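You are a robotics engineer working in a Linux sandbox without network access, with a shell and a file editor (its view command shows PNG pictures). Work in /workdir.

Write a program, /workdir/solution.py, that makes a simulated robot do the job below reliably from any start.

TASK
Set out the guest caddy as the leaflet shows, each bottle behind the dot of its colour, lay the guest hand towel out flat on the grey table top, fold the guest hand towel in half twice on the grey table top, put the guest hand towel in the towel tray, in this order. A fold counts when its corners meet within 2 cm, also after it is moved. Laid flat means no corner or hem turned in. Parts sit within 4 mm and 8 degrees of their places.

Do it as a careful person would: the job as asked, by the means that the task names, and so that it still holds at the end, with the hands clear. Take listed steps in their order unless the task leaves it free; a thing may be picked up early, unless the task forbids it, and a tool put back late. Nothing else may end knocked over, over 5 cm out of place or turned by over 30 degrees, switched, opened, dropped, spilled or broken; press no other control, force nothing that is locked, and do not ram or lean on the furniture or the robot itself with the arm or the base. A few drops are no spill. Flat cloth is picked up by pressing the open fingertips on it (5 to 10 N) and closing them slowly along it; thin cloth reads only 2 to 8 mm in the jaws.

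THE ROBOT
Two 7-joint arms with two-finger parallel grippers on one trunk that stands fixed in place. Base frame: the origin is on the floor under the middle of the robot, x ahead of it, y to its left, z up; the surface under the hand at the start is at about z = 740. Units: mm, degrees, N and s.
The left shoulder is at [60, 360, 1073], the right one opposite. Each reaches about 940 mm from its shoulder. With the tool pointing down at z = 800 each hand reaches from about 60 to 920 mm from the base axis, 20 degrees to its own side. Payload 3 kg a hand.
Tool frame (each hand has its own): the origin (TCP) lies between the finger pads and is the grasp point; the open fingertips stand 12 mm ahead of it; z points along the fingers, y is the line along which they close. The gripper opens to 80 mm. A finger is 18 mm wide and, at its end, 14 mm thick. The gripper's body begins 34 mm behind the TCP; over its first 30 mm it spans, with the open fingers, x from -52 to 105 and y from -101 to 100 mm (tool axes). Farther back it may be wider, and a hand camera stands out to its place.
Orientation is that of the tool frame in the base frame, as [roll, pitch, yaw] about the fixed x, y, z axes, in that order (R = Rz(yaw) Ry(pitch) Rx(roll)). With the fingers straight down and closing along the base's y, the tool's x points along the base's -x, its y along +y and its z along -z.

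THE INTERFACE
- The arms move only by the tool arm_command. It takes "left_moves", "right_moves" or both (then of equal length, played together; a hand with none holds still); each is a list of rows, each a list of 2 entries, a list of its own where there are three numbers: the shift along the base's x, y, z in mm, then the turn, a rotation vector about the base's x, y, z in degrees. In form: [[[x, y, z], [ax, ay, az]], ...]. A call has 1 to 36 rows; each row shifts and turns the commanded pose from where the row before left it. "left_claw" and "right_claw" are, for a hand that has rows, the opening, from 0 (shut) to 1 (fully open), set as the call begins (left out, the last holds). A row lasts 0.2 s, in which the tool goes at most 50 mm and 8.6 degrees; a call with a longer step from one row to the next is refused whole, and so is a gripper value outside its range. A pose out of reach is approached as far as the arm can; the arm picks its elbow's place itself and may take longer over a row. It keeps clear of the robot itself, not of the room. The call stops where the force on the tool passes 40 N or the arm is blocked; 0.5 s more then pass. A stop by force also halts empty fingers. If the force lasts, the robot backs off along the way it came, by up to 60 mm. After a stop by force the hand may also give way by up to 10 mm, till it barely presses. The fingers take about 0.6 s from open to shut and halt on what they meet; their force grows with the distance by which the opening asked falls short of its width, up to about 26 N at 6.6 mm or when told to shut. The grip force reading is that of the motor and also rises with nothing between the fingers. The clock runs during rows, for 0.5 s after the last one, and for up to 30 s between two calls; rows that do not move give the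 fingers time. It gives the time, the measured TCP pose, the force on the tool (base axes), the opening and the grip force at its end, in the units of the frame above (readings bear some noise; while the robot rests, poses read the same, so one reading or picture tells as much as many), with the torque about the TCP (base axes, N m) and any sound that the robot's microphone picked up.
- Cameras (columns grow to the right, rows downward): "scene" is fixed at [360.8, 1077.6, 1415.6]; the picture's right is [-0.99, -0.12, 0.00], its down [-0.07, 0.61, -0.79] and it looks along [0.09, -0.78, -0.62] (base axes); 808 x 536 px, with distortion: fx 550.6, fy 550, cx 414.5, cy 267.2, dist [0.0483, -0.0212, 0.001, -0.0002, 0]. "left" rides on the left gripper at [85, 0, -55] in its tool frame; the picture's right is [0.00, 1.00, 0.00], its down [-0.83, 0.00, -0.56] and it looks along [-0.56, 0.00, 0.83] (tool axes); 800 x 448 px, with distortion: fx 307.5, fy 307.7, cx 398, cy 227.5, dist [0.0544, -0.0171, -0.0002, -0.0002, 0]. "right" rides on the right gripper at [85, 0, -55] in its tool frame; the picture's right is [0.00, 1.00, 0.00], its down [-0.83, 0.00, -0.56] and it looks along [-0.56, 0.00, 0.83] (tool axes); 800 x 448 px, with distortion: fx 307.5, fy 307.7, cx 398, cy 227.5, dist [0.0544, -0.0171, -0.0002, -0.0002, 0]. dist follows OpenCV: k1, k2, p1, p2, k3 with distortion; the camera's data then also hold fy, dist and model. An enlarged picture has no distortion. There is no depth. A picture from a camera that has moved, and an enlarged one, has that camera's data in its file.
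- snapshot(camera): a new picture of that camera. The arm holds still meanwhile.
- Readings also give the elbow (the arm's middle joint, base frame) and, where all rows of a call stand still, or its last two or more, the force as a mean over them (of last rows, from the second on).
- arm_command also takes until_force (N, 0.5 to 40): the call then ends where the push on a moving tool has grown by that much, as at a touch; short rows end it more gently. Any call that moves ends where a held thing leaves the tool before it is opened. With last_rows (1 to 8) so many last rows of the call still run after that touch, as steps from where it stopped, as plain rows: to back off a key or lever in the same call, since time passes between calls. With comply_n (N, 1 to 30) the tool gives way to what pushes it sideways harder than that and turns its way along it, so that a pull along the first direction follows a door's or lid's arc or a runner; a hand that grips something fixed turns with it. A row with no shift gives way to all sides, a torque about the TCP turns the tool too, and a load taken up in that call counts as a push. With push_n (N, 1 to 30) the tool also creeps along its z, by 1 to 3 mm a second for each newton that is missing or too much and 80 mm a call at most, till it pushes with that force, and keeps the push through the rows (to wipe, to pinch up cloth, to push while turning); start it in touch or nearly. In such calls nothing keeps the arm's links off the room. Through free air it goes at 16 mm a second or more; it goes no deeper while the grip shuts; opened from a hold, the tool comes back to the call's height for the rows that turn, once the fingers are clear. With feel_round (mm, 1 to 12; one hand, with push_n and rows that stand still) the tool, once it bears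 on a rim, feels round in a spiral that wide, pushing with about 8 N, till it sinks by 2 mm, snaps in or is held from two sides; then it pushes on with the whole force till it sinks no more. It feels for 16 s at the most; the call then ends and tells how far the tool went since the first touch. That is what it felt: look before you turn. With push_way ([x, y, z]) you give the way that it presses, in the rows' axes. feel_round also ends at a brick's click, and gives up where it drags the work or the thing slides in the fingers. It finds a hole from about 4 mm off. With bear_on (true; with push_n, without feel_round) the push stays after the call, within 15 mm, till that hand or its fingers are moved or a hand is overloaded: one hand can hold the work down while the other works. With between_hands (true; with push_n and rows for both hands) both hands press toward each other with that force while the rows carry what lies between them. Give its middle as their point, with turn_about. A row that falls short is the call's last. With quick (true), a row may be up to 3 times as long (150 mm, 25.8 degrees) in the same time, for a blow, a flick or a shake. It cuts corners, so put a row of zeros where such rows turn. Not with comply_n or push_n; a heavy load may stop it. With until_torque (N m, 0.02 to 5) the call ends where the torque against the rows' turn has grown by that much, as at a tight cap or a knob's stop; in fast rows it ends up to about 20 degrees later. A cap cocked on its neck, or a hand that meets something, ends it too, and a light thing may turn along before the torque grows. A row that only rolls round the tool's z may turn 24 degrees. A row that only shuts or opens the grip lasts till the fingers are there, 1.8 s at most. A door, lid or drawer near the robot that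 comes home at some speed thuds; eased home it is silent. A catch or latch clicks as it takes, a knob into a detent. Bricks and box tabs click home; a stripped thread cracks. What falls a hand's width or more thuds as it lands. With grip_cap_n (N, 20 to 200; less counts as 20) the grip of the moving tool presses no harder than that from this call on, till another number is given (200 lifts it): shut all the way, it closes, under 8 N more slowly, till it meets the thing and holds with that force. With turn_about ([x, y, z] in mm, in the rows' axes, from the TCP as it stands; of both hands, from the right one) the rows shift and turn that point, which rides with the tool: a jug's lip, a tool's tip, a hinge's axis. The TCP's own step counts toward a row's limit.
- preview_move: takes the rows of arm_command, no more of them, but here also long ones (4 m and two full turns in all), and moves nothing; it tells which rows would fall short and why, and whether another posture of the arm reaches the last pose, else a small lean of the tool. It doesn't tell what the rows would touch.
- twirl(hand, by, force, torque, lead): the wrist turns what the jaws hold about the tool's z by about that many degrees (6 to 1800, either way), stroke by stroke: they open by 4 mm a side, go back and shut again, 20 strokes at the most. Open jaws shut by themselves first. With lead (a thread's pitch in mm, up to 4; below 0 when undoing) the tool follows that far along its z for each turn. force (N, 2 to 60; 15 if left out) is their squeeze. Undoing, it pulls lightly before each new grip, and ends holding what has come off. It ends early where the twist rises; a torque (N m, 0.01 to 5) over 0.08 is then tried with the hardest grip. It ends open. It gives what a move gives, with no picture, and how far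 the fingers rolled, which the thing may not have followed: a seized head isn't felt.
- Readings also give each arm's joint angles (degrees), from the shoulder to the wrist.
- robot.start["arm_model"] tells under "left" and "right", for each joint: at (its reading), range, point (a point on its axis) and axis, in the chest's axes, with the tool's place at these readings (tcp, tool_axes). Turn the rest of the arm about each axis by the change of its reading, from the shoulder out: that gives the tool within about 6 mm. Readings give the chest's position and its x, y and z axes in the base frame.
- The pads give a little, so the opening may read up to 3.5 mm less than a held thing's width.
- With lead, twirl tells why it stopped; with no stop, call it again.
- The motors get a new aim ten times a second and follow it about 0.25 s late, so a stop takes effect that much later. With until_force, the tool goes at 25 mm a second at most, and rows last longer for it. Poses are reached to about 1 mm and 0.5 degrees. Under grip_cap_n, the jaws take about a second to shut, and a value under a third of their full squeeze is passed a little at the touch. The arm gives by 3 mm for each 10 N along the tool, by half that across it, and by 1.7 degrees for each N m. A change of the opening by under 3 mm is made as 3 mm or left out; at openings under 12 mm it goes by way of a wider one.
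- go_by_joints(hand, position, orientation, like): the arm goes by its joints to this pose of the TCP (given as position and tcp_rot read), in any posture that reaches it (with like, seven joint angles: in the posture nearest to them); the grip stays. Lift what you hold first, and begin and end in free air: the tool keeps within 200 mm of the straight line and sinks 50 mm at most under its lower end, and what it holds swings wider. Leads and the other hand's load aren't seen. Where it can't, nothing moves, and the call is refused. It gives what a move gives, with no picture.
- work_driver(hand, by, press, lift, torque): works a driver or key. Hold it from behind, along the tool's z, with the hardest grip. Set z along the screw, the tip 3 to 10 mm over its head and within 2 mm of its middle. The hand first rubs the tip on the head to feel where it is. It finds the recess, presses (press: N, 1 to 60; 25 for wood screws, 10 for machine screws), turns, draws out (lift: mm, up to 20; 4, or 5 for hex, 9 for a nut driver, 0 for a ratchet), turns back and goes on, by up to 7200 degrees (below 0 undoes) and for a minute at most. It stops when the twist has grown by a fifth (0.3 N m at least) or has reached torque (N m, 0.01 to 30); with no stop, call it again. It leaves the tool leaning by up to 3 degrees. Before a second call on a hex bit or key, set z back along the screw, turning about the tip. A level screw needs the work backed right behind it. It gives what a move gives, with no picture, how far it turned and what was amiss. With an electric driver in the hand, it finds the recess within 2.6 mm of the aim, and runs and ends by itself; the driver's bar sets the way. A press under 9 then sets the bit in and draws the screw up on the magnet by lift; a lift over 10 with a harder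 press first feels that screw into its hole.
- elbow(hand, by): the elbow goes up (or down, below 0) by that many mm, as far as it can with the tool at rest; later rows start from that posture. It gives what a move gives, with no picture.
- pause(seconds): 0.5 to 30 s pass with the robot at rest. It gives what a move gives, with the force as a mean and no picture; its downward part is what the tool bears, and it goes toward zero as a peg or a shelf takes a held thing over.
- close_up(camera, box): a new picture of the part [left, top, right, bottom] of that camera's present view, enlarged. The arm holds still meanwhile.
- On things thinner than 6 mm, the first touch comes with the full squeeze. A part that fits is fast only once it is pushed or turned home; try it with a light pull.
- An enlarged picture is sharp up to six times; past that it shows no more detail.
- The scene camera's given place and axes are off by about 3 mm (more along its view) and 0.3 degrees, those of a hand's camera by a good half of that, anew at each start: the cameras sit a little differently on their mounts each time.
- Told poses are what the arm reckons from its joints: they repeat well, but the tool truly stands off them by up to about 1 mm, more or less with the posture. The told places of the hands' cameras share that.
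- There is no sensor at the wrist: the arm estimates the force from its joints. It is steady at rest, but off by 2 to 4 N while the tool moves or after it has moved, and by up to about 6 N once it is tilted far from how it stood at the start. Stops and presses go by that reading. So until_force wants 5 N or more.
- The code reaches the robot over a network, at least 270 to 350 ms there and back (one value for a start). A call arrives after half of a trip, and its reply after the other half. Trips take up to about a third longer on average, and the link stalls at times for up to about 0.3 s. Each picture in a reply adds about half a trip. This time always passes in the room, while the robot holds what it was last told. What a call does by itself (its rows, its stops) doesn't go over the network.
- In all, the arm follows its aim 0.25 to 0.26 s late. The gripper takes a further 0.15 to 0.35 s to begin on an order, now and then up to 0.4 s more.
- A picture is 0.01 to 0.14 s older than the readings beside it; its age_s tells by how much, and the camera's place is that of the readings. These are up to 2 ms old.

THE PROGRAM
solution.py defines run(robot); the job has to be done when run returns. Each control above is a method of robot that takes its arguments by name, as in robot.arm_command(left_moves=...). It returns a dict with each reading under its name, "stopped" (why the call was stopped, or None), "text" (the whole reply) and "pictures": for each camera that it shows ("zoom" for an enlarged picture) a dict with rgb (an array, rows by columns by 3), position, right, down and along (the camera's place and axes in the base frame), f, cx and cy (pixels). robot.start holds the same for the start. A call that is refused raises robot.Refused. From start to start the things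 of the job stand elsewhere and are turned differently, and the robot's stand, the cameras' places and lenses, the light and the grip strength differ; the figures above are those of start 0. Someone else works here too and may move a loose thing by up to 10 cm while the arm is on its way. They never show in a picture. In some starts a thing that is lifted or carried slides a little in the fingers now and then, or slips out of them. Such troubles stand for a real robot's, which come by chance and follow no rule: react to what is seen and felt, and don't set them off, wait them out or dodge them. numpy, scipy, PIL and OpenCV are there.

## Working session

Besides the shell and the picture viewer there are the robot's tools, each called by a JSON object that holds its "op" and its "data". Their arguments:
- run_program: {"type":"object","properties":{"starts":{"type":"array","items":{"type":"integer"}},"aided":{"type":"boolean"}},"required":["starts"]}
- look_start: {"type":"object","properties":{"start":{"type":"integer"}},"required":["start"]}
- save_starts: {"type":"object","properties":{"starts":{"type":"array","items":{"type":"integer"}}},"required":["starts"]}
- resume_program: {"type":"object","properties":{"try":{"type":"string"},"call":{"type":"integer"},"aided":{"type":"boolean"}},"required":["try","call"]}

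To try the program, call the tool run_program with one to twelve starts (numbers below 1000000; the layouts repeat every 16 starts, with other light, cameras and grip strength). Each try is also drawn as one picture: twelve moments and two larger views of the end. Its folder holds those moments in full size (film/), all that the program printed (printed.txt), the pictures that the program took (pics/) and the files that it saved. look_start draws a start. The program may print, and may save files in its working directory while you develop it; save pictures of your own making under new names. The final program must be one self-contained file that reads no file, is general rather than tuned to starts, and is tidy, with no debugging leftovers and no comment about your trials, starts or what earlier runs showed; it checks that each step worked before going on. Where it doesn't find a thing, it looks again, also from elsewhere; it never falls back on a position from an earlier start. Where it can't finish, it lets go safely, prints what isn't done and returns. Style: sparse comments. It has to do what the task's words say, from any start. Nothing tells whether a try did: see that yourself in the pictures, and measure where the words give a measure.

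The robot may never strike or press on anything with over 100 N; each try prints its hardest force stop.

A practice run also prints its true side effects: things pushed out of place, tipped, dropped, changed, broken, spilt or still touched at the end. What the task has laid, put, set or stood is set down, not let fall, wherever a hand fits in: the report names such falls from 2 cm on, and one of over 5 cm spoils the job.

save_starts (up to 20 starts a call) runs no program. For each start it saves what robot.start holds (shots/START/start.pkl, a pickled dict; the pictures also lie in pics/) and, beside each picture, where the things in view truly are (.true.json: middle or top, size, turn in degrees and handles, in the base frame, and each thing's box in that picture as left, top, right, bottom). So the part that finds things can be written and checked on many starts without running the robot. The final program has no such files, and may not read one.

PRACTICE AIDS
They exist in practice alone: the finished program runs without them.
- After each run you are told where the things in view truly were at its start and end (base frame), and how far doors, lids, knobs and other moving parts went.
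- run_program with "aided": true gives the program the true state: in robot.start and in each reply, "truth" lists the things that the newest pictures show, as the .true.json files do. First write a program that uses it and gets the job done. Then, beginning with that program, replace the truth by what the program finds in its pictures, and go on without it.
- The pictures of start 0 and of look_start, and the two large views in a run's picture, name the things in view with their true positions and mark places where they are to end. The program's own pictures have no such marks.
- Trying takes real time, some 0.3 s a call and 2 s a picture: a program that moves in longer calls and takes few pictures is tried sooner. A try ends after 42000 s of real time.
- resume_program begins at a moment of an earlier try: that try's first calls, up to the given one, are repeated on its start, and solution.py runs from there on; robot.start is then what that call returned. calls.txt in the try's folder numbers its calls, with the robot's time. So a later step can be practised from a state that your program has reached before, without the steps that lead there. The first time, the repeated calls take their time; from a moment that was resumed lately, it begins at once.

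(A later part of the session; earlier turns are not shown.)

```bash
cd /workdir; cat src/f_outline.py src/g_towel.py; cat dev/w1.py
```

```text
# ---------------------------------------------------------------- the towel's outline

WIDTH, LENGTH, LAYER = 298.0, 398.0, 6.0
Corner = namedtuple("Corner", "at inward angle doubt")


def line_through(points):
    """The middle, direction and scatter of points along a line."""
    middle = points.mean(0)
    _, spread, axis = np.linalg.svd(points - middle, full_matrices=False)
    return middle, axis[0] * np.sign(axis[0] @ (points[-1] - points[0]) + 1e-9), spread[1] / math.sqrt(len(points))


def crossing(a, u, b, v):
    return a + u * ((b - a) @ left_of(v)) / (u @ left_of(v) + 1e-9)


class Outline:
    """The rim of the towel on the table, anticlockwise in steps of 2 mm, where it lies so many layers deep."""

    def __init__(self, view, layers=1):
        self.points, self.seen, self.area, self.corners = np.zeros((0, 2)), np.zeros(0, bool), 0.0, []
        mask = cv2.morphologyEx(np.uint8(view.mask("purple")) & view.open, cv2.MORPH_CLOSE, np.ones((3, 3)))
        bulk = cv2.morphologyEx(mask, cv2.MORPH_OPEN, np.ones((15, 15)))
        _, pieces = cv2.connectedComponents(mask)
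        spots = view.onto(np.argwhere(bulk[::4, ::4])[:, ::-1] * 4, TABLE) if bulk[::4, ::4].any() else np.zeros((0, 2))
        near = pieces[::4, ::4][bulk[::4, ::4] > 0][(np.abs(spots - (560, 50)) < (440, 700)).all(1)]
        if len(near) < 40:
            return
        large = cv2.resize(np.float32(pieces == np.bincount(near).argmax()), None, fx=3, fy=3)
        rims = cv2.findContours(np.uint8(large > 0.5), cv2.RETR_EXTERNAL, cv2.CHAIN_APPROX_NONE)[0]
        pixels = (max(rims, key=len)[:, 0] - 1) / 3
        high, low = view.onto(pixels, TABLE + LAYER * layers), view.onto(pixels, TABLE + 1)
        sense = np.sign(cv2.contourArea(np.float32(high), True))
        inward = sense * left_of(np.roll(high, -12, 0) - np.roll(high, 12, 0))
        points = np.where(((view.eye[:2] - high) * inward).sum(1, keepdims=True) < 0, low, high)[::int(sense)]
        points = np.mean([np.roll(points, k, 0) for k in range(-3, 4)], 0)
        run = np.cumsum(norm(points - np.roll(points, 1, 0), axis=1))
        at = np.arange(0, run[-1], 2.0)
        self.points = np.column_stack([np.interp(at, run, c) for c in points.T])
        seen = cv2.erode(view.open, np.ones((7, 7)))[view.index(pixels)][::int(sense)]
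        self.seen = np.interp(at, run, seen) > 0.99
        self.area = cv2.contourArea(np.float32(self.points)) / (WIDTH * LENGTH)
        self.find_corners()

    def find_corners(self):
        """A corner of the towel is square and sharp, between straight hems; a fold seldom is all that."""
        points = self.points
        before, after = unit(points - np.roll(points, 10, 0)), unit(np.roll(points, -10, 0) - points)
        bend = np.degrees(np.arctan2((left_of(before) * after).sum(1), (before * after).sum(1)))
        for i in np.flatnonzero((bend > 45) & (bend >= np.max([np.roll(bend, k) for k in range(-10, 11)], 0))):
            arms = [points.take(i + np.arange(*span), 0, mode="wrap") for span in ((-17, -2), (3, 18))]
            if self.seen.take(i + np.arange(-9, 10), mode="wrap").all():
                (a, u, first), (b, v, second) = map(line_through, arms)
                angle, tip = 180 - wrap(heading(v) - heading(u), 90), crossing(a, u, b, v)
                blunt = norm(points.take(i + np.arange(-4, 5), 0, mode="wrap") - tip, axis=1).min()
                doubt = abs(angle - 88) / 15 + blunt / 3 + (first + second) / 1.5
                self.corners.append(Corner(tip if blunt < 6 else points[i], unit(v - u), angle, doubt))

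    @property
    def middle(self):
        return (self.points.min(0) + self.points.max(0)) / 2

    def square_corner(self, xy, yaw, within):
        """Where the outermost layers near xy end, for a corner that points toward yaw; None if it isn't in view."""
        near = np.flatnonzero(norm(self.points - xy, axis=1) < within)
        if not len(near):
            return None
        tip = near[np.argmax(self.points[near] @ way(yaw))]
        steps = tip + np.arange(-14, 15)
        rim, normals = self.points.take(steps, 0, mode="wrap"), way(yaw + vec(-45, 45))
        corner = (rim @ normals.T).max(0) @ normals
        good = self.seen.take(steps[7:-7], mode="wrap").all() and norm(corner - self.points[tip]) < 19
        return corner if good else None

    def quad(self):
        """The corners at the far right, far left, near left and near right; None if it has no four."""
        yaws = wrap(cv2.minAreaRect(np.float32(self.points))[2], 0, 90) + vec(-45, 45, 135, 225)
        corners = [self.square_corner(self.middle, yaw, LENGTH) for yaw in yaws]
        return None if any(corner is None for corner in corners) else np.array(corners)

    def is_rectangle(self, depth, width, slack):
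        quad = self.quad()
        if quad is None:
            return False
        lengths = norm(quad - np.roll(quad, 1, 0), axis=1)
        filled = self.area * WIDTH * LENGTH / cv2.contourArea(np.float32(quad))
        return np.abs(lengths - [depth, width] * 2).max() < slack and abs(filled - 1) < 0.07


# ---------------------------------------------------------------- the towel

# The inner finger presses on the cloth so deep from its edge and draws it to the outer one, which stands on the
# table. What ends up in the jaws falls flat again when they open.
Pinch = namedtuple("Pinch", "layers depth gap roll in_jaws")
SINGLE, DOUBLE, PACKET = Pinch(1, 34, 50, 4, 26), Pinch(2, 46, 62, 5, 36), Pinch(4, 52, 72, 10, 38)
FROM_SIDE = 14.0
Stroke = namedtuple("Stroke", "cost starts targets pitches")


def together(*steps):
    return {hand: [step[hand] for step in steps] for hand in steps[0]}


def raised(poses, z):
    return {hand: moved(pose, z=z) for hand, pose in poses.items()}


def eased(poses, line=(1, 0)):
    """The same fingertips, with the hands leaning along that line as far as their reach needs."""
    found = {}
    for hand, pose in poses.items():
        tips = carry(frame_of(pose), (0, 0, FINGERTIP))
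        options = [(angle, tips_at(tips[:2], tips[2], pose[3], pose[4:] + angle * vec(line))) for angle in range(-48, 69, 4)]
        found[hand] = min(options, key=lambda o: min(strain(hand, o[1]), 100 + abs(stretch(hand, o[1]) - 450))
                          + 0.35 * abs(o[0]))[1]
    return found


def pointing(hand, xy, z, yaw, span=360):
    return {hand: tips_at(xy, z, easy_yaw(hand, xy, yaw, span))}


def facing(corners):
    """For each hand, the way along the hem toward the other."""
    return {hand: unit(corners[OTHER[hand]] - corners[hand]) for hand in corners}


def on_hem(hand, corner, along, inward, depth, z, pitch=0.0, roll=0.0):
    """Fingers astride a line along the hem, by its corner, with the camera outward."""
    xy = corner + FROM_SIDE * along + depth * inward
    return tips_at(xy, z, easy_yaw(hand, xy, heading(along)), pitch * along + roll * inward)


def pinching(hand, corner, along, inward, pinch, pitch):
    z = TABLE + 6 + 4 * pinch.layers + 0.15 * abs(pitch)
    return on_hem(hand, corner, along, inward, pinch.depth - pinch.gap / 2, z, pitch, pinch.roll)


def across(corners, toward):
    normal = left_of(facing(corners)["left"])
    return normal * np.sign(normal @ toward)


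def midway(corners):
    return (corners["left"] + corners["right"]) / 2


def level_quad(near, depth):
    return near + np.array([(depth, -0.5), (depth, 0.5), (0, 0.5), (0, -0.5)]) * (1, WIDTH)


class Towel:
    def __init__(self, bench):
        self.bench, self.arms, self.eyes = bench, bench.arms, bench.eyes
        self.where = bench.caddy[:2, 3] + (-70, 380)
        self.near = self.far = None

    # ---- seeing

    def look(self, layers=1):
        """The whole outline, from above."""
        outline = None
        for distance, shift in ((540, 0), (540, 0), (620, 0), (620, 250), (620, -250)):
            outline = Outline(self.bench.look_at(self.where + (0, shift), distance - 50 * layers), layers)
            if outline.area:
                self.where = outline.middle
                if outline.seen.mean() > (0.995 if distance < 600 else 0.9):
                    break
        return outline

    def sight(self, corners, outward, layers, within):
        """Each hand's camera finds its corner anew; None if one doesn't."""
        along, found = facing(corners), {}
        for hand, corner in corners.items():
            outline = Outline(self.eyes.look(hand), layers)
            found[hand] = outline.square_corner(corner, heading(outward - along[hand]), within)
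        return None if any(corner is None for corner in found.values()) else found

    # ---- planning

    def stroke(self, starts, targets, pinch, blocks):
        """The best lean of each hand along the hem for taking these corners to those."""
        inward, rated = unit(midway(targets) - midway(starts)), {}
        for hand in HANDS:
            along, ahead, rated[hand] = facing(starts)[hand], facing(targets)[hand], []
            for pitch in range(-30, 31, 6):
                poses = [pinching(hand, starts[hand], along, across(starts, inward), pinch, pitch),
                         on_hem(hand, targets[hand], ahead, -inward, pinch.in_jaws, TABLE + 12 * pinch.layers, pitch)]
                cost = sum(strain(hand, pose) for pose in poses) + 0.3 * abs(pitch)
                if cost < math.inf:
                    rated[hand].append((cost + sum(crowding(pose, pinch.gap, blocks) for pose in poses), pitch))
        options = [Stroke(math.inf, starts, targets, None)]
        for (first, a), (second, b) in itertools.product(*rated.values()):
            wrists = norm(starts["left"] - starts["right"]) - 2 * FROM_SIDE + 3.8 * (a + b)
            if wrists > 205:
                options.append(Stroke(first + second + 0.005 * (a - b) ** 2 + max(0, 256 - wrists), starts, targets,
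                                      {"left": a, "right": b}))
        return min(options, key=lambda stroke: stroke.cost)

    def first_stroke(self, quad, far, blocks):
        targets = {hand: far + (0, WIDTH / 2 * SIDE[hand]) for hand in HANDS}
        return self.stroke({"left": quad[2], "right": quad[3]}, targets, SINGLE, blocks)

    def second_stroke(self, quad, blocks):
        options = [self.stroke(*({far: quad[a], OTHER[far]: quad[3 - a]} for a in order), DOUBLE, blocks)
                   for far in HANDS for order in ((1, 0), (0, 1))]
        return min(options, key=lambda stroke: stroke.cost)

    def choose_site(self):
        """Where the near hem is to lie when the towel is spread, and where the far one when it is folded."""
        blocks, edge, rated = self.bench.blocks(), self.bench.edge, []
        rim = lattice((0, LENGTH), (-WIDTH / 2, WIDTH / 2), step=25)
        for near in lattice((edge + 12, edge + 132), self.bench.caddy[1, 3] + (270, 520), step=10):
            clear = min(block.beside(rim + near).min() for block in blocks)
            folded = min(norm(near + (9, 135 * SIDE[hand]) - SHOULDER[hand][:2]) for hand in HANDS)
            far = max(norm(near + (LENGTH, 135 * SIDE[hand]) - SHOULDER[hand][:2]) for hand in HANDS)
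            rated.append((max(0, 40 - clear) ** 2 / 40 + 1.5 * max(0, edge + 30 - near[0]) + max(0, 315 - folded) ** 2 / 50
                          + max(0, far - 760) ** 2 / 300, near))
        self.near = min(rated, key=lambda r: r[0])[1]
        rated = []
        for shift in lattice((200, 320), (-40, 40), step=40):
            far = self.near + shift
            cost = self.first_stroke(level_quad(self.near, LENGTH), far, blocks).cost + 0.3 * abs(shift[1])
            rated.append((cost + self.second_stroke(level_quad(far - (200, 0), 200), blocks).cost, far))
        self.far = min(rated, key=lambda r: r[0] + 0.03 * abs(r[1][0] - 600))[1]

    # ---- handling

    def hover(self, poses):
        for hand in set(HANDS) - set(poses):
            self.bench.park(hand)
        return self.arms.follow(self.arms.routes(eased(raised(poses, 95)), 900), gap=80)

    def pinch(self, poses, gap):
        arms = self.arms
        arms.follow(together(eased(raised(poses, 45)), raised(poses, 20), raised(poses, 10), poses, poses), gap=gap)
        arms.hold(poses, 4, push_n=6)
        arms.hold(poses, 6, gap=0, push_n=6, grip_cap_n=20)
        return self.holds(poses)

    def holds(self, hands):
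        return all(self.arms.gap(hand) > 1.2 for hand in hands)

    def carry(self, *steps, step=25):
        return self.arms.follow(together(*steps), step) and self.holds(steps[0])

    def release(self, hands, gap=50, wipe=(0, 0)):
        self.arms.hold(hands, 3, gap=gap)
        poses = {hand: moved(self.arms.pose(hand), wipe) for hand in hands}
        self.arms.follow(together(poses, raised(poses, 25), eased(raised(poses, 100))), 25)

    def put_down(self):
        """After a slip, whatever is still held is laid down toward the robot."""
        for hand in HANDS:
            if self.holds([hand]) and self.arms.gap(hand) < 30:
                pose = self.arms.pose(hand)
                if pose[2] > TABLE + 60:
                    if not self.holds([OTHER[hand]]):
                        self.bench.park(OTHER[hand])
                    self.carry(eased(pointing(hand, self.near + (50, 130 * SIDE[hand]), TABLE + 25, -45 * SIDE[hand])))
        self.release(HANDS)
        return False

    def drag(self, corner, hand):
        """Draws a corner out to the hand's own side, so that its hem comes straight toward the robot."""
        start = eased(pointing(hand, corner.at + 20 * corner.inward, TABLE + 11, heading(corner.inward), 180), corner.inward)
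        goal = eased(pointing(hand, self.near + (40, 150 * SIDE[hand]), TABLE + 12, -45 * SIDE[hand]))
        if not self.hover(start):
            return False
        if self.pinch(start, 40):
            halfway = {hand: moved((start[hand] + goal[hand]) / 2, (self.detour, 0), self.lift)}
            self.carry(*map(eased, (raised(start, 60), halfway, {hand: moved(goal[hand], (self.detour / 2, -40 * SIDE[hand]), 60)})),
                       goal, step=30)
        held = self.holds([hand])
        self.release([hand])
        self.where = (self.where + self.near + (100, 0)) / 2
        return held

    def take_hem(self, stroke, pinch):
        """Pinches two corners, which are looked at again from above them."""
        corners, poses = stroke.starts, None
        inward = across(corners, midway(stroke.targets) - midway(corners))
        for closer in (False, True):
            if closer:
                corners = self.hover(poses) and self.sight(corners, -inward, pinch.layers, 30)
                if not corners:
                    return None
            poses = {hand: pinching(hand, corners[hand], facing(corners)[hand], inward, pinch, stroke.pitches[hand])
                     for hand in HANDS}
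        return poses if self.pinch(poses, pinch.gap) else self.release(HANDS)

    def lay(self, corners):
        """Lifts the towel by two corners till it hangs, and trails it down toward the robot."""
        inward = across({hand: corner.at for hand, corner in corners.items()}, vec(1, 0))
        starts = {hand: corner.at for hand, corner in corners.items()}
        stroke = self.stroke(starts, {hand: xy + 100 * inward for hand, xy in starts.items()}, SINGLE, self.bench.blocks())
        if stroke.cost == math.inf:
            return False
        poses = {hand: pinching(hand, starts[hand], facing(starts)[hand], inward, SINGLE, stroke.pitches[hand])
                 for hand in HANDS}
        if not self.hover(poses) or not self.pinch(poses, SINGLE.gap):
            self.release(HANDS)
            return False

        def hem(x, z, half=133):
            return eased({hand: tips_at(self.near + (x, half * SIDE[hand]), TABLE + z, -90 * SIDE[hand]) for hand in HANDS})

        if not (self.carry(eased(raised(poses, 60)), hem(150, 280, 124), hem(300, 425), hem(455, 425), step=35)
                and self.arms.hold(HANDS, 4)
                and self.carry(hem(415, 395), hem(335, 350), hem(185, 180), hem(60, 48), hem(SINGLE.in_jaws, 10))):
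            return self.put_down()
        self.release(HANDS, wipe=self.wipe * vec(-1, 0))
        self.where = self.near + (LENGTH / 2, 0)
        return True

    wipe, detour, lift = 0.0, 60, 130

    def fold(self, stroke, pinch, length, pull=(0, 0)):
        """Carries a hem over onto the opposite one, after drawing the whole towel so far along."""
        poses = self.take_hem(stroke, pinch)
        if not poses:
            return False
        targets = {hand: xy + pull for hand, xy in stroke.targets.items()}
        onward = across(targets, midway(targets) - midway(stroke.starts))
        flap, low = length / 2 - pinch.in_jaws, TABLE + 6 + 12 * pinch.layers

        def over(back, z):
            poses = {hand: on_hem(hand, targets[hand], facing(targets)[hand], -onward, back, z, stroke.pitches[hand])
                     for hand in HANDS}
            return eased(poses, onward) if z > low + 30 else poses

        def arc(along, up):
            return over(length / 2 - along * flap, low + up * flap)

        peel = [{hand: moved(pose, 15 * onward, 35) for hand, pose in poses.items()}]
        if norm(pull):
            peel += [over(300, TABLE + 190), over(240, TABLE + 228)]
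        else:
            peel += [arc(-0.55, 0.65)]
        for steps, within in ((peel + [arc(-0.05, 0.92)], 70), (None, 25)):
            if not self.carry(*(steps or (arc(0.4, 0.8), arc(0.64, 0.5), arc(0.82, 0.25)))):
                return self.put_down()
            targets = self.sight(targets, onward, pinch.layers, within) or targets
            onward = across(targets, onward)
        if not self.carry(arc(0.95, 0.06), arc(1, 0), arc(1, 0), step=15):
            return self.put_down()
        self.release(HANDS, wipe=self.wipe * onward)
        self.where = midway(targets) - length / 4 * onward
        return True

    def first_fold(self, quad):
        stroke = self.first_stroke(quad, self.far, self.bench.blocks())
        return stroke.cost < math.inf and self.fold(stroke._replace(targets={"left": quad[1], "right": quad[0]}), SINGLE,
                                                    LENGTH, self.far - (quad[0] + quad[1]) / 2)

    def second_fold(self, quad):
        stroke = self.second_stroke(quad, self.bench.blocks())
        return stroke.cost < math.inf and self.fold(stroke, DOUBLE, WIDTH)

    def stow(self, quad):
        """Lifts the packet by the middle of its hems and trails it into the tray."""
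        along = unit(quad[1] - quad[0])
        inward, middle = left_of(along), self.bench.tray[:2, 3]
        xy = (quad[0] + quad[1]) / 2 + (PACKET.depth - PACKET.gap / 2) * inward
        onward = way(wrap(heading(self.bench.tray[:, 0]), 0, 180))
        hand = min(HANDS, key=lambda hand: max(norm(spot - SHOULDER[hand][:2]) for spot in (xy, middle + 70 * onward)))
        start = tips_at(xy, TABLE + 22, easy_yaw(hand, xy, heading(along), 180), PACKET.roll * inward)
        start = eased({hand: start}, along * SIDE[OTHER[hand]])
        if not self.hover(start) or not self.pinch(start, PACKET.gap):
            self.release([hand])
            return False
        yaw = start[hand][3] + wrap(heading(onward) - heading(-inward))

        def over(along, z):
            return eased({hand: tips_at(middle + along * onward, TABLE + z, yaw)}, onward)

        lift = [eased({hand: moved(start[hand], back * inward, z)})
                for back, z in ((15, 35), (70, 110), (130, 180), (140, 225))]
        if not (self.carry(*lift, over(-115, 235)) and self.arms.hold([hand], 3)
                and self.carry(over(-105, 180), over(-60, 140), over(10, 80), over(50, 45), over(105 - PACKET.in_jaws, 34))):
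            return self.put_down()
        self.release([hand], 56)
        self.where = middle
        return True
import random
def tw():
    t=SPY.truth.get('guest hand towel'); return np.array(t['own_corners'],float)
def twlog(tag):
    t=SPY.truth.get('guest hand towel'); log(SPY.n,SPY.t,tag,np.int32(t['own_corners']).tolist(),t['lies_open'],t['top_z'])
def trace_towel():
    trace(Towel,'choose_site',lambda s:f'{s.near} {s.far} edge {s.bench.edge:.0f}')
    trace(Towel,'pinch',lambda s,p,g:f'{[s.arms.gap(h) for h in p]} {[p[h].round().tolist() for h in p]}',False)
    trace(Towel,'put_down'); trace(Towel,'drag',args=False); trace(Towel,'lay',args=False); trace(Towel,'fold',args=False); trace(Towel,'stow',args=False)
    f=Towel.sight
    def sight(s,c,o,l,w):
        r=f(s,c,o,l,w); C=tw()
        near=lambda p:C[np.argmin(norm(C[:,:2]-p,axis=1)+3*(C[:,2]-743)),:2]
        jaw={h:[carry(np.linalg.inv(s.arms.frame(h)),x).round().tolist() for x in C if norm(x-s.arms.frame(h)[:3,3])<55 and x[2]>765] for h in HANDS}
        log(SPY.n,SPY.t,' sight',r and [f'moved{r[h]-c[h]} err{r[h]-near(r[h])}' for h in r],'jaw',list(jaw.values()),[s.arms.gap(h) for h in HANDS]); return r
    Towel.sight=sight
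def pairs(o):
    out=[]
    for a,b in itertools.permutations(o.corners,2):
        d=a.at-b.at; u=-left_of(unit(d))
        if 240<norm(d)<315 and u[0]>.5: out.append((a.doubt+b.doubt+max(0,((b.at-o.points)@u).max()-25)/8,{'left':a,'right':b}))
    return sorted(out,key=lambda p:p[0])
def spread(T):
    o=T.look(); twlog('start'); last=None
    for k in range(6):
        if o.is_rectangle(403,292,17): return o
        P=pairs(o)
        if P and (last=='drag' or o.area>.7): T.lay(P[0][1]); last='lay'
        else: T.drag(min(o.corners,key=lambda c:c.doubt+c.at[0]/60),'right'); last='drag'
        o=T.look(); twlog(last); q=o.quad(); log('   area',round(o.area,3),q is not None and norm(q-np.roll(q,1,0),axis=1))
def loose(b):
    b.rest=[Block(t['centre'],t['foot_top_z'][1],vec(t['size'][:2])/2,t['yaw']) for n,t in SPY.truth.items() if n in NAMES.values() and 'brush' not in n or n=='toothbrush rest']
@guarded
def run(robot):
    global SINGLE,DOUBLE,PACKET
    trace_towel(); rnd=random.SystemRandom()
    b=Bench(robot); b.get_bearings(); loose(b); T=Towel(b); T.choose_site()
    T.wipe=rnd.choice([0,30]); T.detour=rnd.choice([-20,40]); T.lift=rnd.choice([60,220]); log('wipe',T.wipe,T.detour,T.lift)
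    o=spread(T)
    if not o: return
    for k in range(2):
        ok=T.first_fold(o.quad()); o=T.look(2 if ok else 1)
        if ok or not o.is_rectangle(403,292,22): break
    twlog('fold1'); C=tw()[:,:2]; q=o.quad(); log('ERR1',C[2]-C[1],C[3]-C[0],q is not None and norm(q-np.roll(q,1,0),axis=1))
    if not ok or q is None: return
    for k in range(2):
        ok=T.second_fold(o.quad()); o=T.look(4 if ok else 2)
        if ok or not o.is_rectangle(203,298,25): break
    twlog('fold2'); C=tw()[:,:2]; q=o.quad(); log('ERR2',(C-C[0]).tolist(),q is not None and norm(q-np.roll(q,1,0),axis=1))
    if not ok or q is None: return
    T.stow(q); o=T.look(4); twlog('stow'); C=tw()[:,:2]; log('ERR3',(C-C[0]).tolist())
```

```bash
cd /workdir; cat src/d_bench.py src/b_sight.py
```

```text
# ---------------------------------------------------------------- the table

PARKED = {hand: vec(330, 680 * SIDE[hand], 1080, 10 * SIDE[hand], 0, 0) for hand in HANDS}


def yaws(limit, step):
    return [turn(z=angle) for angle in range(-limit, limit + 1, step)]


class Bench:
    """What is known of the table and of the things on it."""

    def __init__(self, robot):
        self.arms = Arms(robot)
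        self.eyes = Eyes(self.arms)
        self.parts = make_parts()
        self.caddy = self.leaflet = self.tray = self.edge = None
        self.rest = []
        self.cloth = np.zeros((0, 2))

    def headroom(self):
        """The height at which an empty hand passes over all parts."""
        return max([TABLE + 92] + [part.block(part.frame).top for part in self.parts if part.frame is not None]) + 60

    def park(self, hand):
        if norm((self.arms.pose(hand) - PARKED[hand])[:3]) > 30:
            self.arms.travel(hand, PARKED[hand], 980, gap=80)

    def look_at(self, xy, distance=450, hand=None):
        hand = hand or HANDS[int(xy[1] < 60)]
        poses = [looking(vec(xy, TABLE), distance, yaw, slant)
                 for slant in (4, 16, 30, -8, -20) for yaw in (0, azimuth(hand, xy))]
        self.park(OTHER[hand])
        self.arms.travel(hand, min(poses, key=lambda pose: strain(hand, pose)), 980, gap=80)
        return self.eyes.look(hand)

    def bodies(self, but=None):
        return [body for part in self.parts if part is not but and part.frame is not None for body in part.bodies()]

    def spot_caddy(self, view, hidden=()):
        view, best = view.without(self.bodies() + list(hidden)), (0, 0, None)
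        if self.caddy is not None:
            frame, score = fit(CADDY, self.caddy, [view], on_table(7, 2.5))
            best = score, 1, frame
        if best[0] < 0.5:
            spots = lattice((250, 850), (-900, 300), step=8)
            found = search(CADDY, [view], spots, TABLE, yaws(40, 5), on_table(10, 4), least=0.15)
            best = max([best] + found, key=lambda f: f[0])
        if best[0] < 0.42:
            return False
        for part in self.parts:
            if part.home:
                part.frame = best[2] @ np.linalg.inv(self.caddy) @ part.frame
        self.caddy = best[2]
        return True

    def spot_leaflet(self, views):
        spots = self.caddy[:2, 3] + lattice((80, 260), (-240, 240), step=7)
        found = search(LEAFLET, views, spots, TABLE, yaws(16, 2), on_table(10, 2), least=0.15)
        if found and found[0][0] > 0.3:
            self.leaflet = found[0][2]

    def spot_edge(self, view):
        y = view.eye[1]
        found = search(TABLE_EDGE, [view], lattice((120, self.caddy[0, 3] - 70), (y, y), step=4), TABLE, [np.eye(3)],
                       [slide((1, 0, 0), 6), pivot((0, 0, 1), 2)], least=0.4, tries=1)
        if found and found[0][0] > 0.4:
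            self.edge = found[0][2][0, 3]

    def spot_tray(self, views):
        found = search(TRAY, views, lattice((250, 850), (-150, 900), step=14), TABLE, yaws(90, 10), on_table(14, 6), 0.5)
        if found and found[0][0] > 0.22:
            self.tray = found[0][2]
            return True
        return False

    def spot_cloth(self, view):
        mask = cv2.morphologyEx(np.uint8(view.mask("purple")) & view.open, cv2.MORPH_OPEN, np.ones((15, 15)))
        points = view.onto(np.argwhere(mask[::4, ::4])[:, ::-1] * 4, TABLE + 12) if mask.any() else np.zeros((0, 2))
        self.cloth = np.unique((points / 20).round(), axis=0) * 20

    def get_bearings(self):
        views = itertools.chain(self.eyes.first.values(), (self.look_at(vec(520, y)) for y in (-300, -600, 0, 300)))
        if not any(self.spot_caddy(view) for view in views):
            raise GiveUp("the caddy isn't found")
        views = [*self.eyes.first.values(), self.look_at(self.caddy[:2, 3] - (100, 0))]
        self.spot_caddy(views[-1])
        self.spot_edge(views[-1])
        self.spot_leaflet(views)
        self.spot_tray([self.eyes.first["left"], self.eyes.look("left")])
        return views[-1]

    def fixtures(self):
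        """Blocks for the things that are to stay where they are."""
        yaw = heading(self.caddy[:, 0])
        blocks = [Block(carry(self.caddy, (x, y, 0)), TABLE + top, half, yaw) for x, y, top, half in (
            (0, 0, CADDY_FLOOR, (67, 125)), (32, 0, CADDY_PLATE, (35, 125)), (*DISH_SEAT, 14, (30, 47)))]
        front = self.caddy @ upright((95, 0), 0) if self.leaflet is None else self.leaflet
        blocks += [Block(carry(front, (97 + 12 * k, 0, 0)), TABLE + min(265, 24 * (k + 1) / LEAFLET_LEAN),
                         (97 - 12 * k, 340 if self.leaflet is None else 210), heading(front[:, 0])) for k in range(6)]
        if self.tray is not None:
            blocks.append(Block(self.tray[:3, 3], TABLE + 35, (131, 96), heading(self.tray[:, 0]), 14))
        return blocks + self.rest

    def blocks(self, but=None):
        return self.fixtures() + [p.block(p.frame) for p in self.parts if p is not but and p.frame is not None]


# ---------------------------------------------------------------- pictures

# Hue, its tolerance and least saturation, in the plane (log R/G, log B/G) with the table at 0.
COLOURS = {"pink": (15, 20, 0.22), "purple": (62, 22, 0.22), "teal": (180, 20, 0.2), "green": (-137, 20, 0.25),
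           "yellow": (-83, 12, 0.45), "wood": (-61, 14, 0.33), "cream": (-72, 36, 0.06)}
OPPONENT = np.float32([[0.33, 0.34, 0.33], [1, -1, 0], [0, 0.8, -0.8]])
EDGE_HALF = 0.03


class View:
    """A picture, balanced so that the table is grey with brightness 1, and its camera."""

    def __init__(self, picture, tint=np.float32(1), shift=(0, 0, 0)):
        self.camera = rigid(np.column_stack([picture[k] for k in ("right", "down", "along")]), picture["position"])
        self.camera[:3, 3] = carry(self.camera, shift)
        self.focal, self.centre = vec(picture["f"], picture.get("fy", picture["f"])), vec(picture["cx"], picture["cy"])
        self.dist = vec(picture.get("dist", np.zeros(5)))
        rgb = (picture["rgb"].astype(np.float32) + 3) / tint
        soft = cv2.GaussianBlur(rgb, (0, 0), 1.0)
        red, blue = np.log(soft[..., 0] / soft[..., 1]), np.log(soft[..., 2] / soft[..., 1])
        self.hue, self.saturation = np.degrees(np.arctan2(blue, red)), np.hypot(red, blue)
        plain = soft[:290, :, 1][self.saturation[:290] < 0.05]
        level = np.median(plain) if plain.size > 2000 else 170.0
        self.bright = soft[..., 1] / level
        self.image = cv2.GaussianBlur(rgb / level, (0, 0), 0.7) @ OPPONENT.T
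        self.open = np.ones(self.hue.shape, np.uint8)
        self.open[:2] = self.open[-2:] = self.open[:, :2] = self.open[:, -2:] = 0
        self.masks, self.slopes = {}, None

    @property
    def eye(self):
        return self.camera[:3, 3]

    def pixels(self, points):
        local = (points - self.eye) @ self.camera[:3, :3]
        flat = local[..., :2] / np.maximum(local[..., 2:], 1)
        r2 = np.minimum((flat ** 2).sum(-1, keepdims=True), 3)
        bent = flat * (1 + r2 * (self.dist[0] + r2 * self.dist[1]) + 2 * flat @ self.dist[[3, 2], None])
        return (bent + r2 * self.dist[[3, 2]]) * self.focal + self.centre

    def onto(self, pixels, z):
        """Where the rays through these pixels meet the height z."""
        lens = np.array([[self.focal[0], 0, self.centre[0]], [0, self.focal[1], self.centre[1]], [0, 0, 1]])
        flat = cv2.undistortPoints(np.asarray(pixels, float).reshape(-1, 1, 2), lens, self.dist)
        rays = at_height(flat.reshape(-1, 2), 1) @ self.camera[:3, :3].T
        return self.eye[:2] + rays[:, :2] * (z - self.eye[2]) / np.minimum(rays[:, 2:], -0.02)

    def index(self, pixels):
        rows, columns = self.open.shape
        return (np.clip(pixels[..., 1] + 0.5, 0, rows - 1).astype(int),
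                np.clip(pixels[..., 0] + 0.5, 0, columns - 1).astype(int))

    def hide(self, points):
        """Takes what lies behind this convex body out of the view."""
        points = points[(points - self.eye) @ self.camera[:3, 2] > 15]
        if len(points) > 2:
            cv2.fillConvexPoly(self.open, cv2.convexHull(np.int32(self.pixels(points).clip(-4000, 4000))), 0)

    def without(self, bodies):
        view = copy.copy(self)
        view.open = self.open.copy()
        for body in bodies:
            view.hide(body)
        return view

    def mask(self, colour):
        if colour not in self.masks:
            if colour == "table":
                found = (self.saturation < 0.07) & (self.bright > 0.45) & (self.bright < 1.3)
            elif colour == "white":
                found = (self.saturation < 0.2) & (self.bright > 1.13)
            elif colour == "pale":
                ground = cv2.medianBlur(np.uint8(self.bright.clip(0, 1.7) * 150), 151) / 150
                found = (self.bright > 1.04 * ground) & (self.saturation < 0.13)
            elif colour == "ridge":
                size = int(9 * self.focal[0] / max(self.eye[2] - 825, 100)) | 1
                kernel = cv2.getStructuringElement(cv2.MORPH_ELLIPSE, (size + 2, size + 2))
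                found = (cv2.morphologyEx(self.bright, cv2.MORPH_TOPHAT, kernel) > 0.04) & (self.saturation < 0.2)
            else:
                hue, tolerance, least = COLOURS[colour]
                found = (np.abs(wrap(self.hue - hue)) < tolerance) & (self.saturation > least)
                if colour == "cream":
                    found &= (self.saturation < 0.3) & (self.bright > 1)
            self.masks[colour] = found
        return self.masks[colour]

    def shows(self, colour, points):
        where = self.index(self.pixels(points))
        return self.mask(colour)[where] & (self.open[where] > 0)

    def edginess(self, pixels, normals):
        """From 0 to 1, how strong an edge lies across each normal."""
        if self.slopes is None:
            dx, dy = (cv2.Sobel(self.image, cv2.CV_32F, i, 1 - i, scale=1 / 8) for i in (1, 0))
            xx, xy, yy = (cv2.blur((a * b).sum(-1), (3, 3)) for a, b in ((dx, dx), (dx, dy), (dy, dy)))
            self.slopes = np.dstack([xx + yy, xx - yy, 2 * xy])
        where = self.index(pixels)
        total, even, odd = np.moveaxis(self.slopes[where], -1, 0)
        agree = (even * (normals[:, 0] ** 2 - normals[:, 1] ** 2) + odd * 2 * normals.prod(1)) / (total + 1e-9)
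        strength = np.sqrt(total)
        return np.where(self.open[where], strength / (strength + EDGE_HALF) * np.maximum(agree, 0) ** 2, 0.15)

    def edge_near(self, pixels, normals, span):
        """Offset along each normal of the best edge within the span, and its strength."""
        steps = np.arange(-span - 1.5, span + 1.6, 0.5)
        grid = (pixels[:, None] + steps[:, None] * normals[:, None]).astype(np.float32)
        along = left_of(normals)[:, None].astype(np.float32)
        profile = sum(cv2.remap(self.image, grid + k * along, None, cv2.INTER_LINEAR, borderMode=cv2.BORDER_REPLICATE)
                      for k in (-1, 0, 1)) / 3
        slope, steps = norm(profile[:, 4:] - profile[:, :-4], axis=2) / 2, steps[2:-2]
        before, here, after = slope[:, :-2], slope[:, 1:-1], slope[:, 2:]
        merit = here * ((here >= before) & (here >= after)) * (1 - 0.5 * (steps[1:-1] / span) ** 2)
        pick = np.arange(len(pixels)), merit.argmax(1)
        fine = (after - before)[pick] / np.maximum((2 * here - before - after)[pick], 1e-6) / 4
        return steps[1:-1][pick[1]] + fine.clip(-0.25, 0.25), merit[pick] / (merit[pick] + EDGE_HALF)


# ---------------------------------------------------------------- fitting shapes to pictures

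def ring(radius, z, half=(0, 0), middle=(0, 0), count=32):
    """A closed level loop: a circle, or a rectangle with corners of that radius."""
    spokes = way((np.arange(count + 1) + 0.5) * 360 / count)
    return at_height(vec(middle) + np.sign(spokes) * half + radius * spokes, z)


def spaced(view, frame, line, spacing=4.0):
    """Evenly spaced points of a line of the shape, with their pixels and normals in the picture."""
    line = np.vstack([np.linspace(a, b, 2 + int(norm(b - a) // 20))[:-1] for a, b in zip(line, line[1:])] + [line[-1:]])
    run = vec(0, np.cumsum(norm(np.diff(view.pixels(carry(frame, line)).clip(-100, 900), axis=0), axis=1)))
    count = int(np.clip(run[-1] / spacing, 2, 120))
    at = (np.arange(count) + 0.5) * run[-1] / count
    points, back, forth = (np.column_stack([np.interp(at + d, run, c) for c in line.T]) for d in (0, -0.7, 0.7))
    pixels, back, forth = (view.pixels(carry(frame, p)) for p in (points, back, forth))
    return points, pixels, left_of(unit(forth - back))


class Shape:
    """How a thing looks: convex bodies give its outline, lines on its top are always seen, bands round
    its z axis from their side. Probes are (colour, points that have it, points that don't); it may have
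    others for when it has fallen over."""

    def __init__(self, bodies=(), lines=(), bands=(), probes=(), fallen=None):
        self.bodies, self.lines, self.bands, self.probes, self.fallen = bodies, lines, bands, probes, fallen or probes

    def probes_for(self, rotation):
        return self.probes if stands(rotation) else self.fallen

    def edges(self, view, frame):
        eye = carry(np.linalg.inv(frame), view.eye)
        found = [spaced(view, frame, line) for line in self.lines]
        for band in self.bands:
            points, pixels, normals = spaced(view, frame, band)
            facing = (unit(points[:, :2]) * unit(eye - points)[:, :2]).sum(1) > 0.12
            found.append((points[facing], pixels[facing], normals[facing]))
        shadows = [np.float32(view.pixels(carry(frame, body))) for body in self.bodies]
        hulls = [cv2.convexHull(shadow, returnPoints=False).ravel() for shadow in shadows]
        for i, (body, hull) in enumerate(zip(self.bodies, hulls)):
            points, pixels, normals = spaced(view, frame, body[np.append(hull, hull[0])])
            others = [shadows[k][hulls[k]] for k in range(len(hulls)) if k != i]
            outer = np.array([all(cv2.pointPolygonTest(o, tuple(p), True) < -0.1 for o in others) for p in pixels])
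            found.append((points[outer], pixels[outer], normals[outer]))
        points, pixels, normals = map(np.vstack, zip(*found))
        seen = view.open[view.index(pixels)] > 0
        return carry(frame, points[seen]), pixels[seen], normals[seen], seen.mean()

    def likeness(self, view, rotation, origins):
        """From 0 to 1, how well the colours agree for the shape at each origin."""
        total, probes = 0, self.probes_for(rotation)
        for colour, inside, outside in probes:
            have, lack = (view.shows(colour, origins[:, None] + p @ rotation.T).mean(1) for p in (inside, outside))
            total = total + have - lack
        return total / len(probes)

    def matches(self, view, frame):
        return float(self.likeness(view, frame[:3, :3], frame[None, :3, 3])[0])


def slide(direction, span):
    return vec(direction, 0, 0, 0), span


def pivot(axis, span):
    return vec(0, 0, 0, axis), span


def on_table(span, angle=0.0):
    return [slide((1, 0, 0), span), slide((0, 1, 0), span)] + [pivot((0, 0, 1), angle)] * bool(angle)


def fit(shape, frame, views, freedoms, about=None):
    """Moves the frame within its freedoms till the shape's edges lie on those of the pictures.
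    Gives the frame and a score from 0 to 1."""
    twists, spans = np.array([f[0] for f in freedoms]), vec([f[1] for f in freedoms])
    about = frame[:3, 3].copy() if about is None else about

    def motion(amounts):
        twist = amounts @ twists
        rotation = turn(*twist[3:])
        return rigid(rotation, about + twist[:3] - rotation @ about)

    score, total = 0.0, np.zeros(len(spans))
    for coarse, span in ((1, 0), (4, 0), (0, 3.0), (0, 2.0), (0, 1.5), (0, 1.5)):
        nudges = [motion(total + 0.1 * e) @ np.linalg.inv(motion(total)) for e in np.eye(len(spans))]
        sights = []
        for view in views:
            points, pixels, normals, _ = shape.edges(view, motion(total) @ frame)
            if len(points) >= 10:
                drift = np.stack([view.pixels(carry(nudge, points)) - pixels for nudge in nudges]) * 10
                sights.append((view, pixels, normals, drift))
        if not sights:
            return frame, 0.0
        across = np.vstack([(drift * normals).sum(-1).T for _, _, normals, drift in sights])
        if coarse:
            counts = np.maximum(spans / coarse * np.sqrt((across ** 2).mean(0)) / 1.1, 0.6)
            counts = (counts * min(1, (6000 / np.prod(2 * counts + 1)) ** (1 / len(spans)))).round()
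            steps = [np.arange(-n, n + 1) * s / coarse / max(n, 1) for n, s in zip(counts, spans)]
            grid = np.stack(np.meshgrid(*steps), -1).reshape(-1, len(spans))
            some = slice(None, None, len(across) // 150 + 1)
            merit = np.hstack([view.edginess(pixels[some] + np.tensordot(grid, drift[:, some], 1), normals[some])
                               for view, pixels, normals, drift in sights]).mean(1)
            total += grid[np.argmax(merit - 0.01 * ((grid / spans) ** 2).sum(1))]
            continue
        offset, strength = np.hstack([view.edge_near(pixels, normals, span) for view, pixels, normals, _ in sights])
        change = np.zeros(len(spans))
        for _ in range(4):
            weight = strength / (1 + ((offset - across @ change) / (0.3 * span)) ** 2)
            stiffness = across.T @ (across * weight[:, None]) + np.diag(1 / spans ** 2)
            change = np.linalg.solve(stiffness, across.T @ (offset * weight) - total / spans ** 2)
        total += change
        score = np.mean(strength * (np.abs(offset - across @ change) < 1.0))
    return motion(total) @ frame, float(score)


def search(shape, views, spots, z, rotations, freedoms, least=0.3, tries=3):
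    """Looks for a shape at these spots of the table; gives (edge score, colour score, frame), best first."""
    origins, guesses = at_height(spots, z), []
    for rotation in rotations:
        colour, inside, _ = shape.probes_for(rotation)[0]
        seeds = origins[:, None] + inside[::len(inside) // 5] @ rotation.T
        near = origins[sum(view.shows(colour, seeds).sum(1) for view in views) > 1]
        likeness = sum(shape.likeness(view, rotation, near) for view in views)
        guesses += [(likeness[i], near[i], rotation) for i in np.argsort(-likeness)[:150] if likeness[i] > least]
    found, tried = [], []
    for _, origin, rotation in sorted(guesses, key=lambda guess: -guess[0]):
        if len(tried) < tries and all(norm(origin - other) > 14 for other in tried):
            tried.append(origin)
            frame, score = fit(shape, rigid(rotation, origin), views, freedoms)
            found.append((score, sum(shape.matches(view, frame) for view in views), frame))
    return sorted(found, key=lambda f: -f[0] - 0.5 * f[1])


def box(x, y, z):
    return lattice(x, y, z, step=1000)


def sides(*corners):
    return [np.array(pair, float) for pair in zip(corners, corners[1:])]


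PADS = Shape(lines=[np.array(line) * (1, side, 1) for side in (1, -1) for line in (
    [(9, 41.5, 9.55), (9, 48, 9.55)], [(9, 49.6, 8), (9, 49.6, -4)], [(7, 48.7, -5.35), (-7, 48.7, -5.35)],
    [(-9, 48, -5.2), (-9, 41.5, -5.2)], [(-9, 40.35, -4), (-9, 40.35, 0)])])
PADS_BIAS = vec(-0.15, -0.6, 0.5)


def table_tint(picture):
    """The colour that the grey table has in this camera."""
    pixels = lattice((8, 790), (8, 296), step=5).astype(int)
    x = View(picture).onto(pixels, TABLE)[:, 0]
    pixels = pixels[np.abs(x - 510) <= max(110, np.percentile(np.abs(x - 510), 15))]
    rgb = cv2.blur(picture["rgb"], (5, 5))[pixels[:, 1], pixels[:, 0]] + 3.0
    chroma, mode = np.log(rgb[:, ::2] / rgb[:, 1:2]), np.zeros(2)
    for width in (0.16, 0.1, 0.06, 0.04, 0.03, 0.03):
        away = norm(chroma - mode, axis=1)
        mode = np.median(chroma[away <= max(width, np.percentile(away, 3))], 0)
    return np.float32(np.exp([mode[0], 0, mode[1]]))


def looking(target, distance, yaw, slant):
    """A pose from which the hand's camera sees the target, well clear of the fingers."""
    pose = vec(0, 0, 0, yaw, (slant - 24) * way(yaw))
    pose[:3] = target - axes(pose) @ (CAMERA_AT + distance * turn(y=-24)[:, 2])
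    return pose


class Eyes:
    """The hand cameras; the place of each is set right by the sight of its own finger pads."""

    def __init__(self, arms):
        self.arms, self.tint, self.shift, self.first = arms, {}, {}, {}
        for hand in HANDS:
            picture, tool = arms.robot.start["pictures"][hand], arms.frame(hand)
            self.tint[hand] = table_tint(picture)
            view = View(picture, self.tint[hand])
            seen, score = fit(PADS, tool, [view], [slide(*f) for f in zip(view.camera[:3, :3].T, (7, 7, 12))])
            self.shift[hand] = ((tool - seen)[:3, 3] @ view.camera[:3, :3] + PADS_BIAS) * (score > 0.45)
            self.first[hand] = self.view(hand, picture)

    def view(self, hand, picture):
        view = View(picture, self.tint[hand], self.shift[hand])
        for each in HANDS:
            for finger in np.split(fingers(self.arms.gap(each)), 2):
                view.hide(carry(self.arms.frame(each), finger))
        view.hide(carry(self.arms.frame(OTHER[hand]), PALM))
        return view

    def look(self, hand):
        return self.view(hand, self.arms.robot.snapshot(camera=hand)["pictures"][hand])
```

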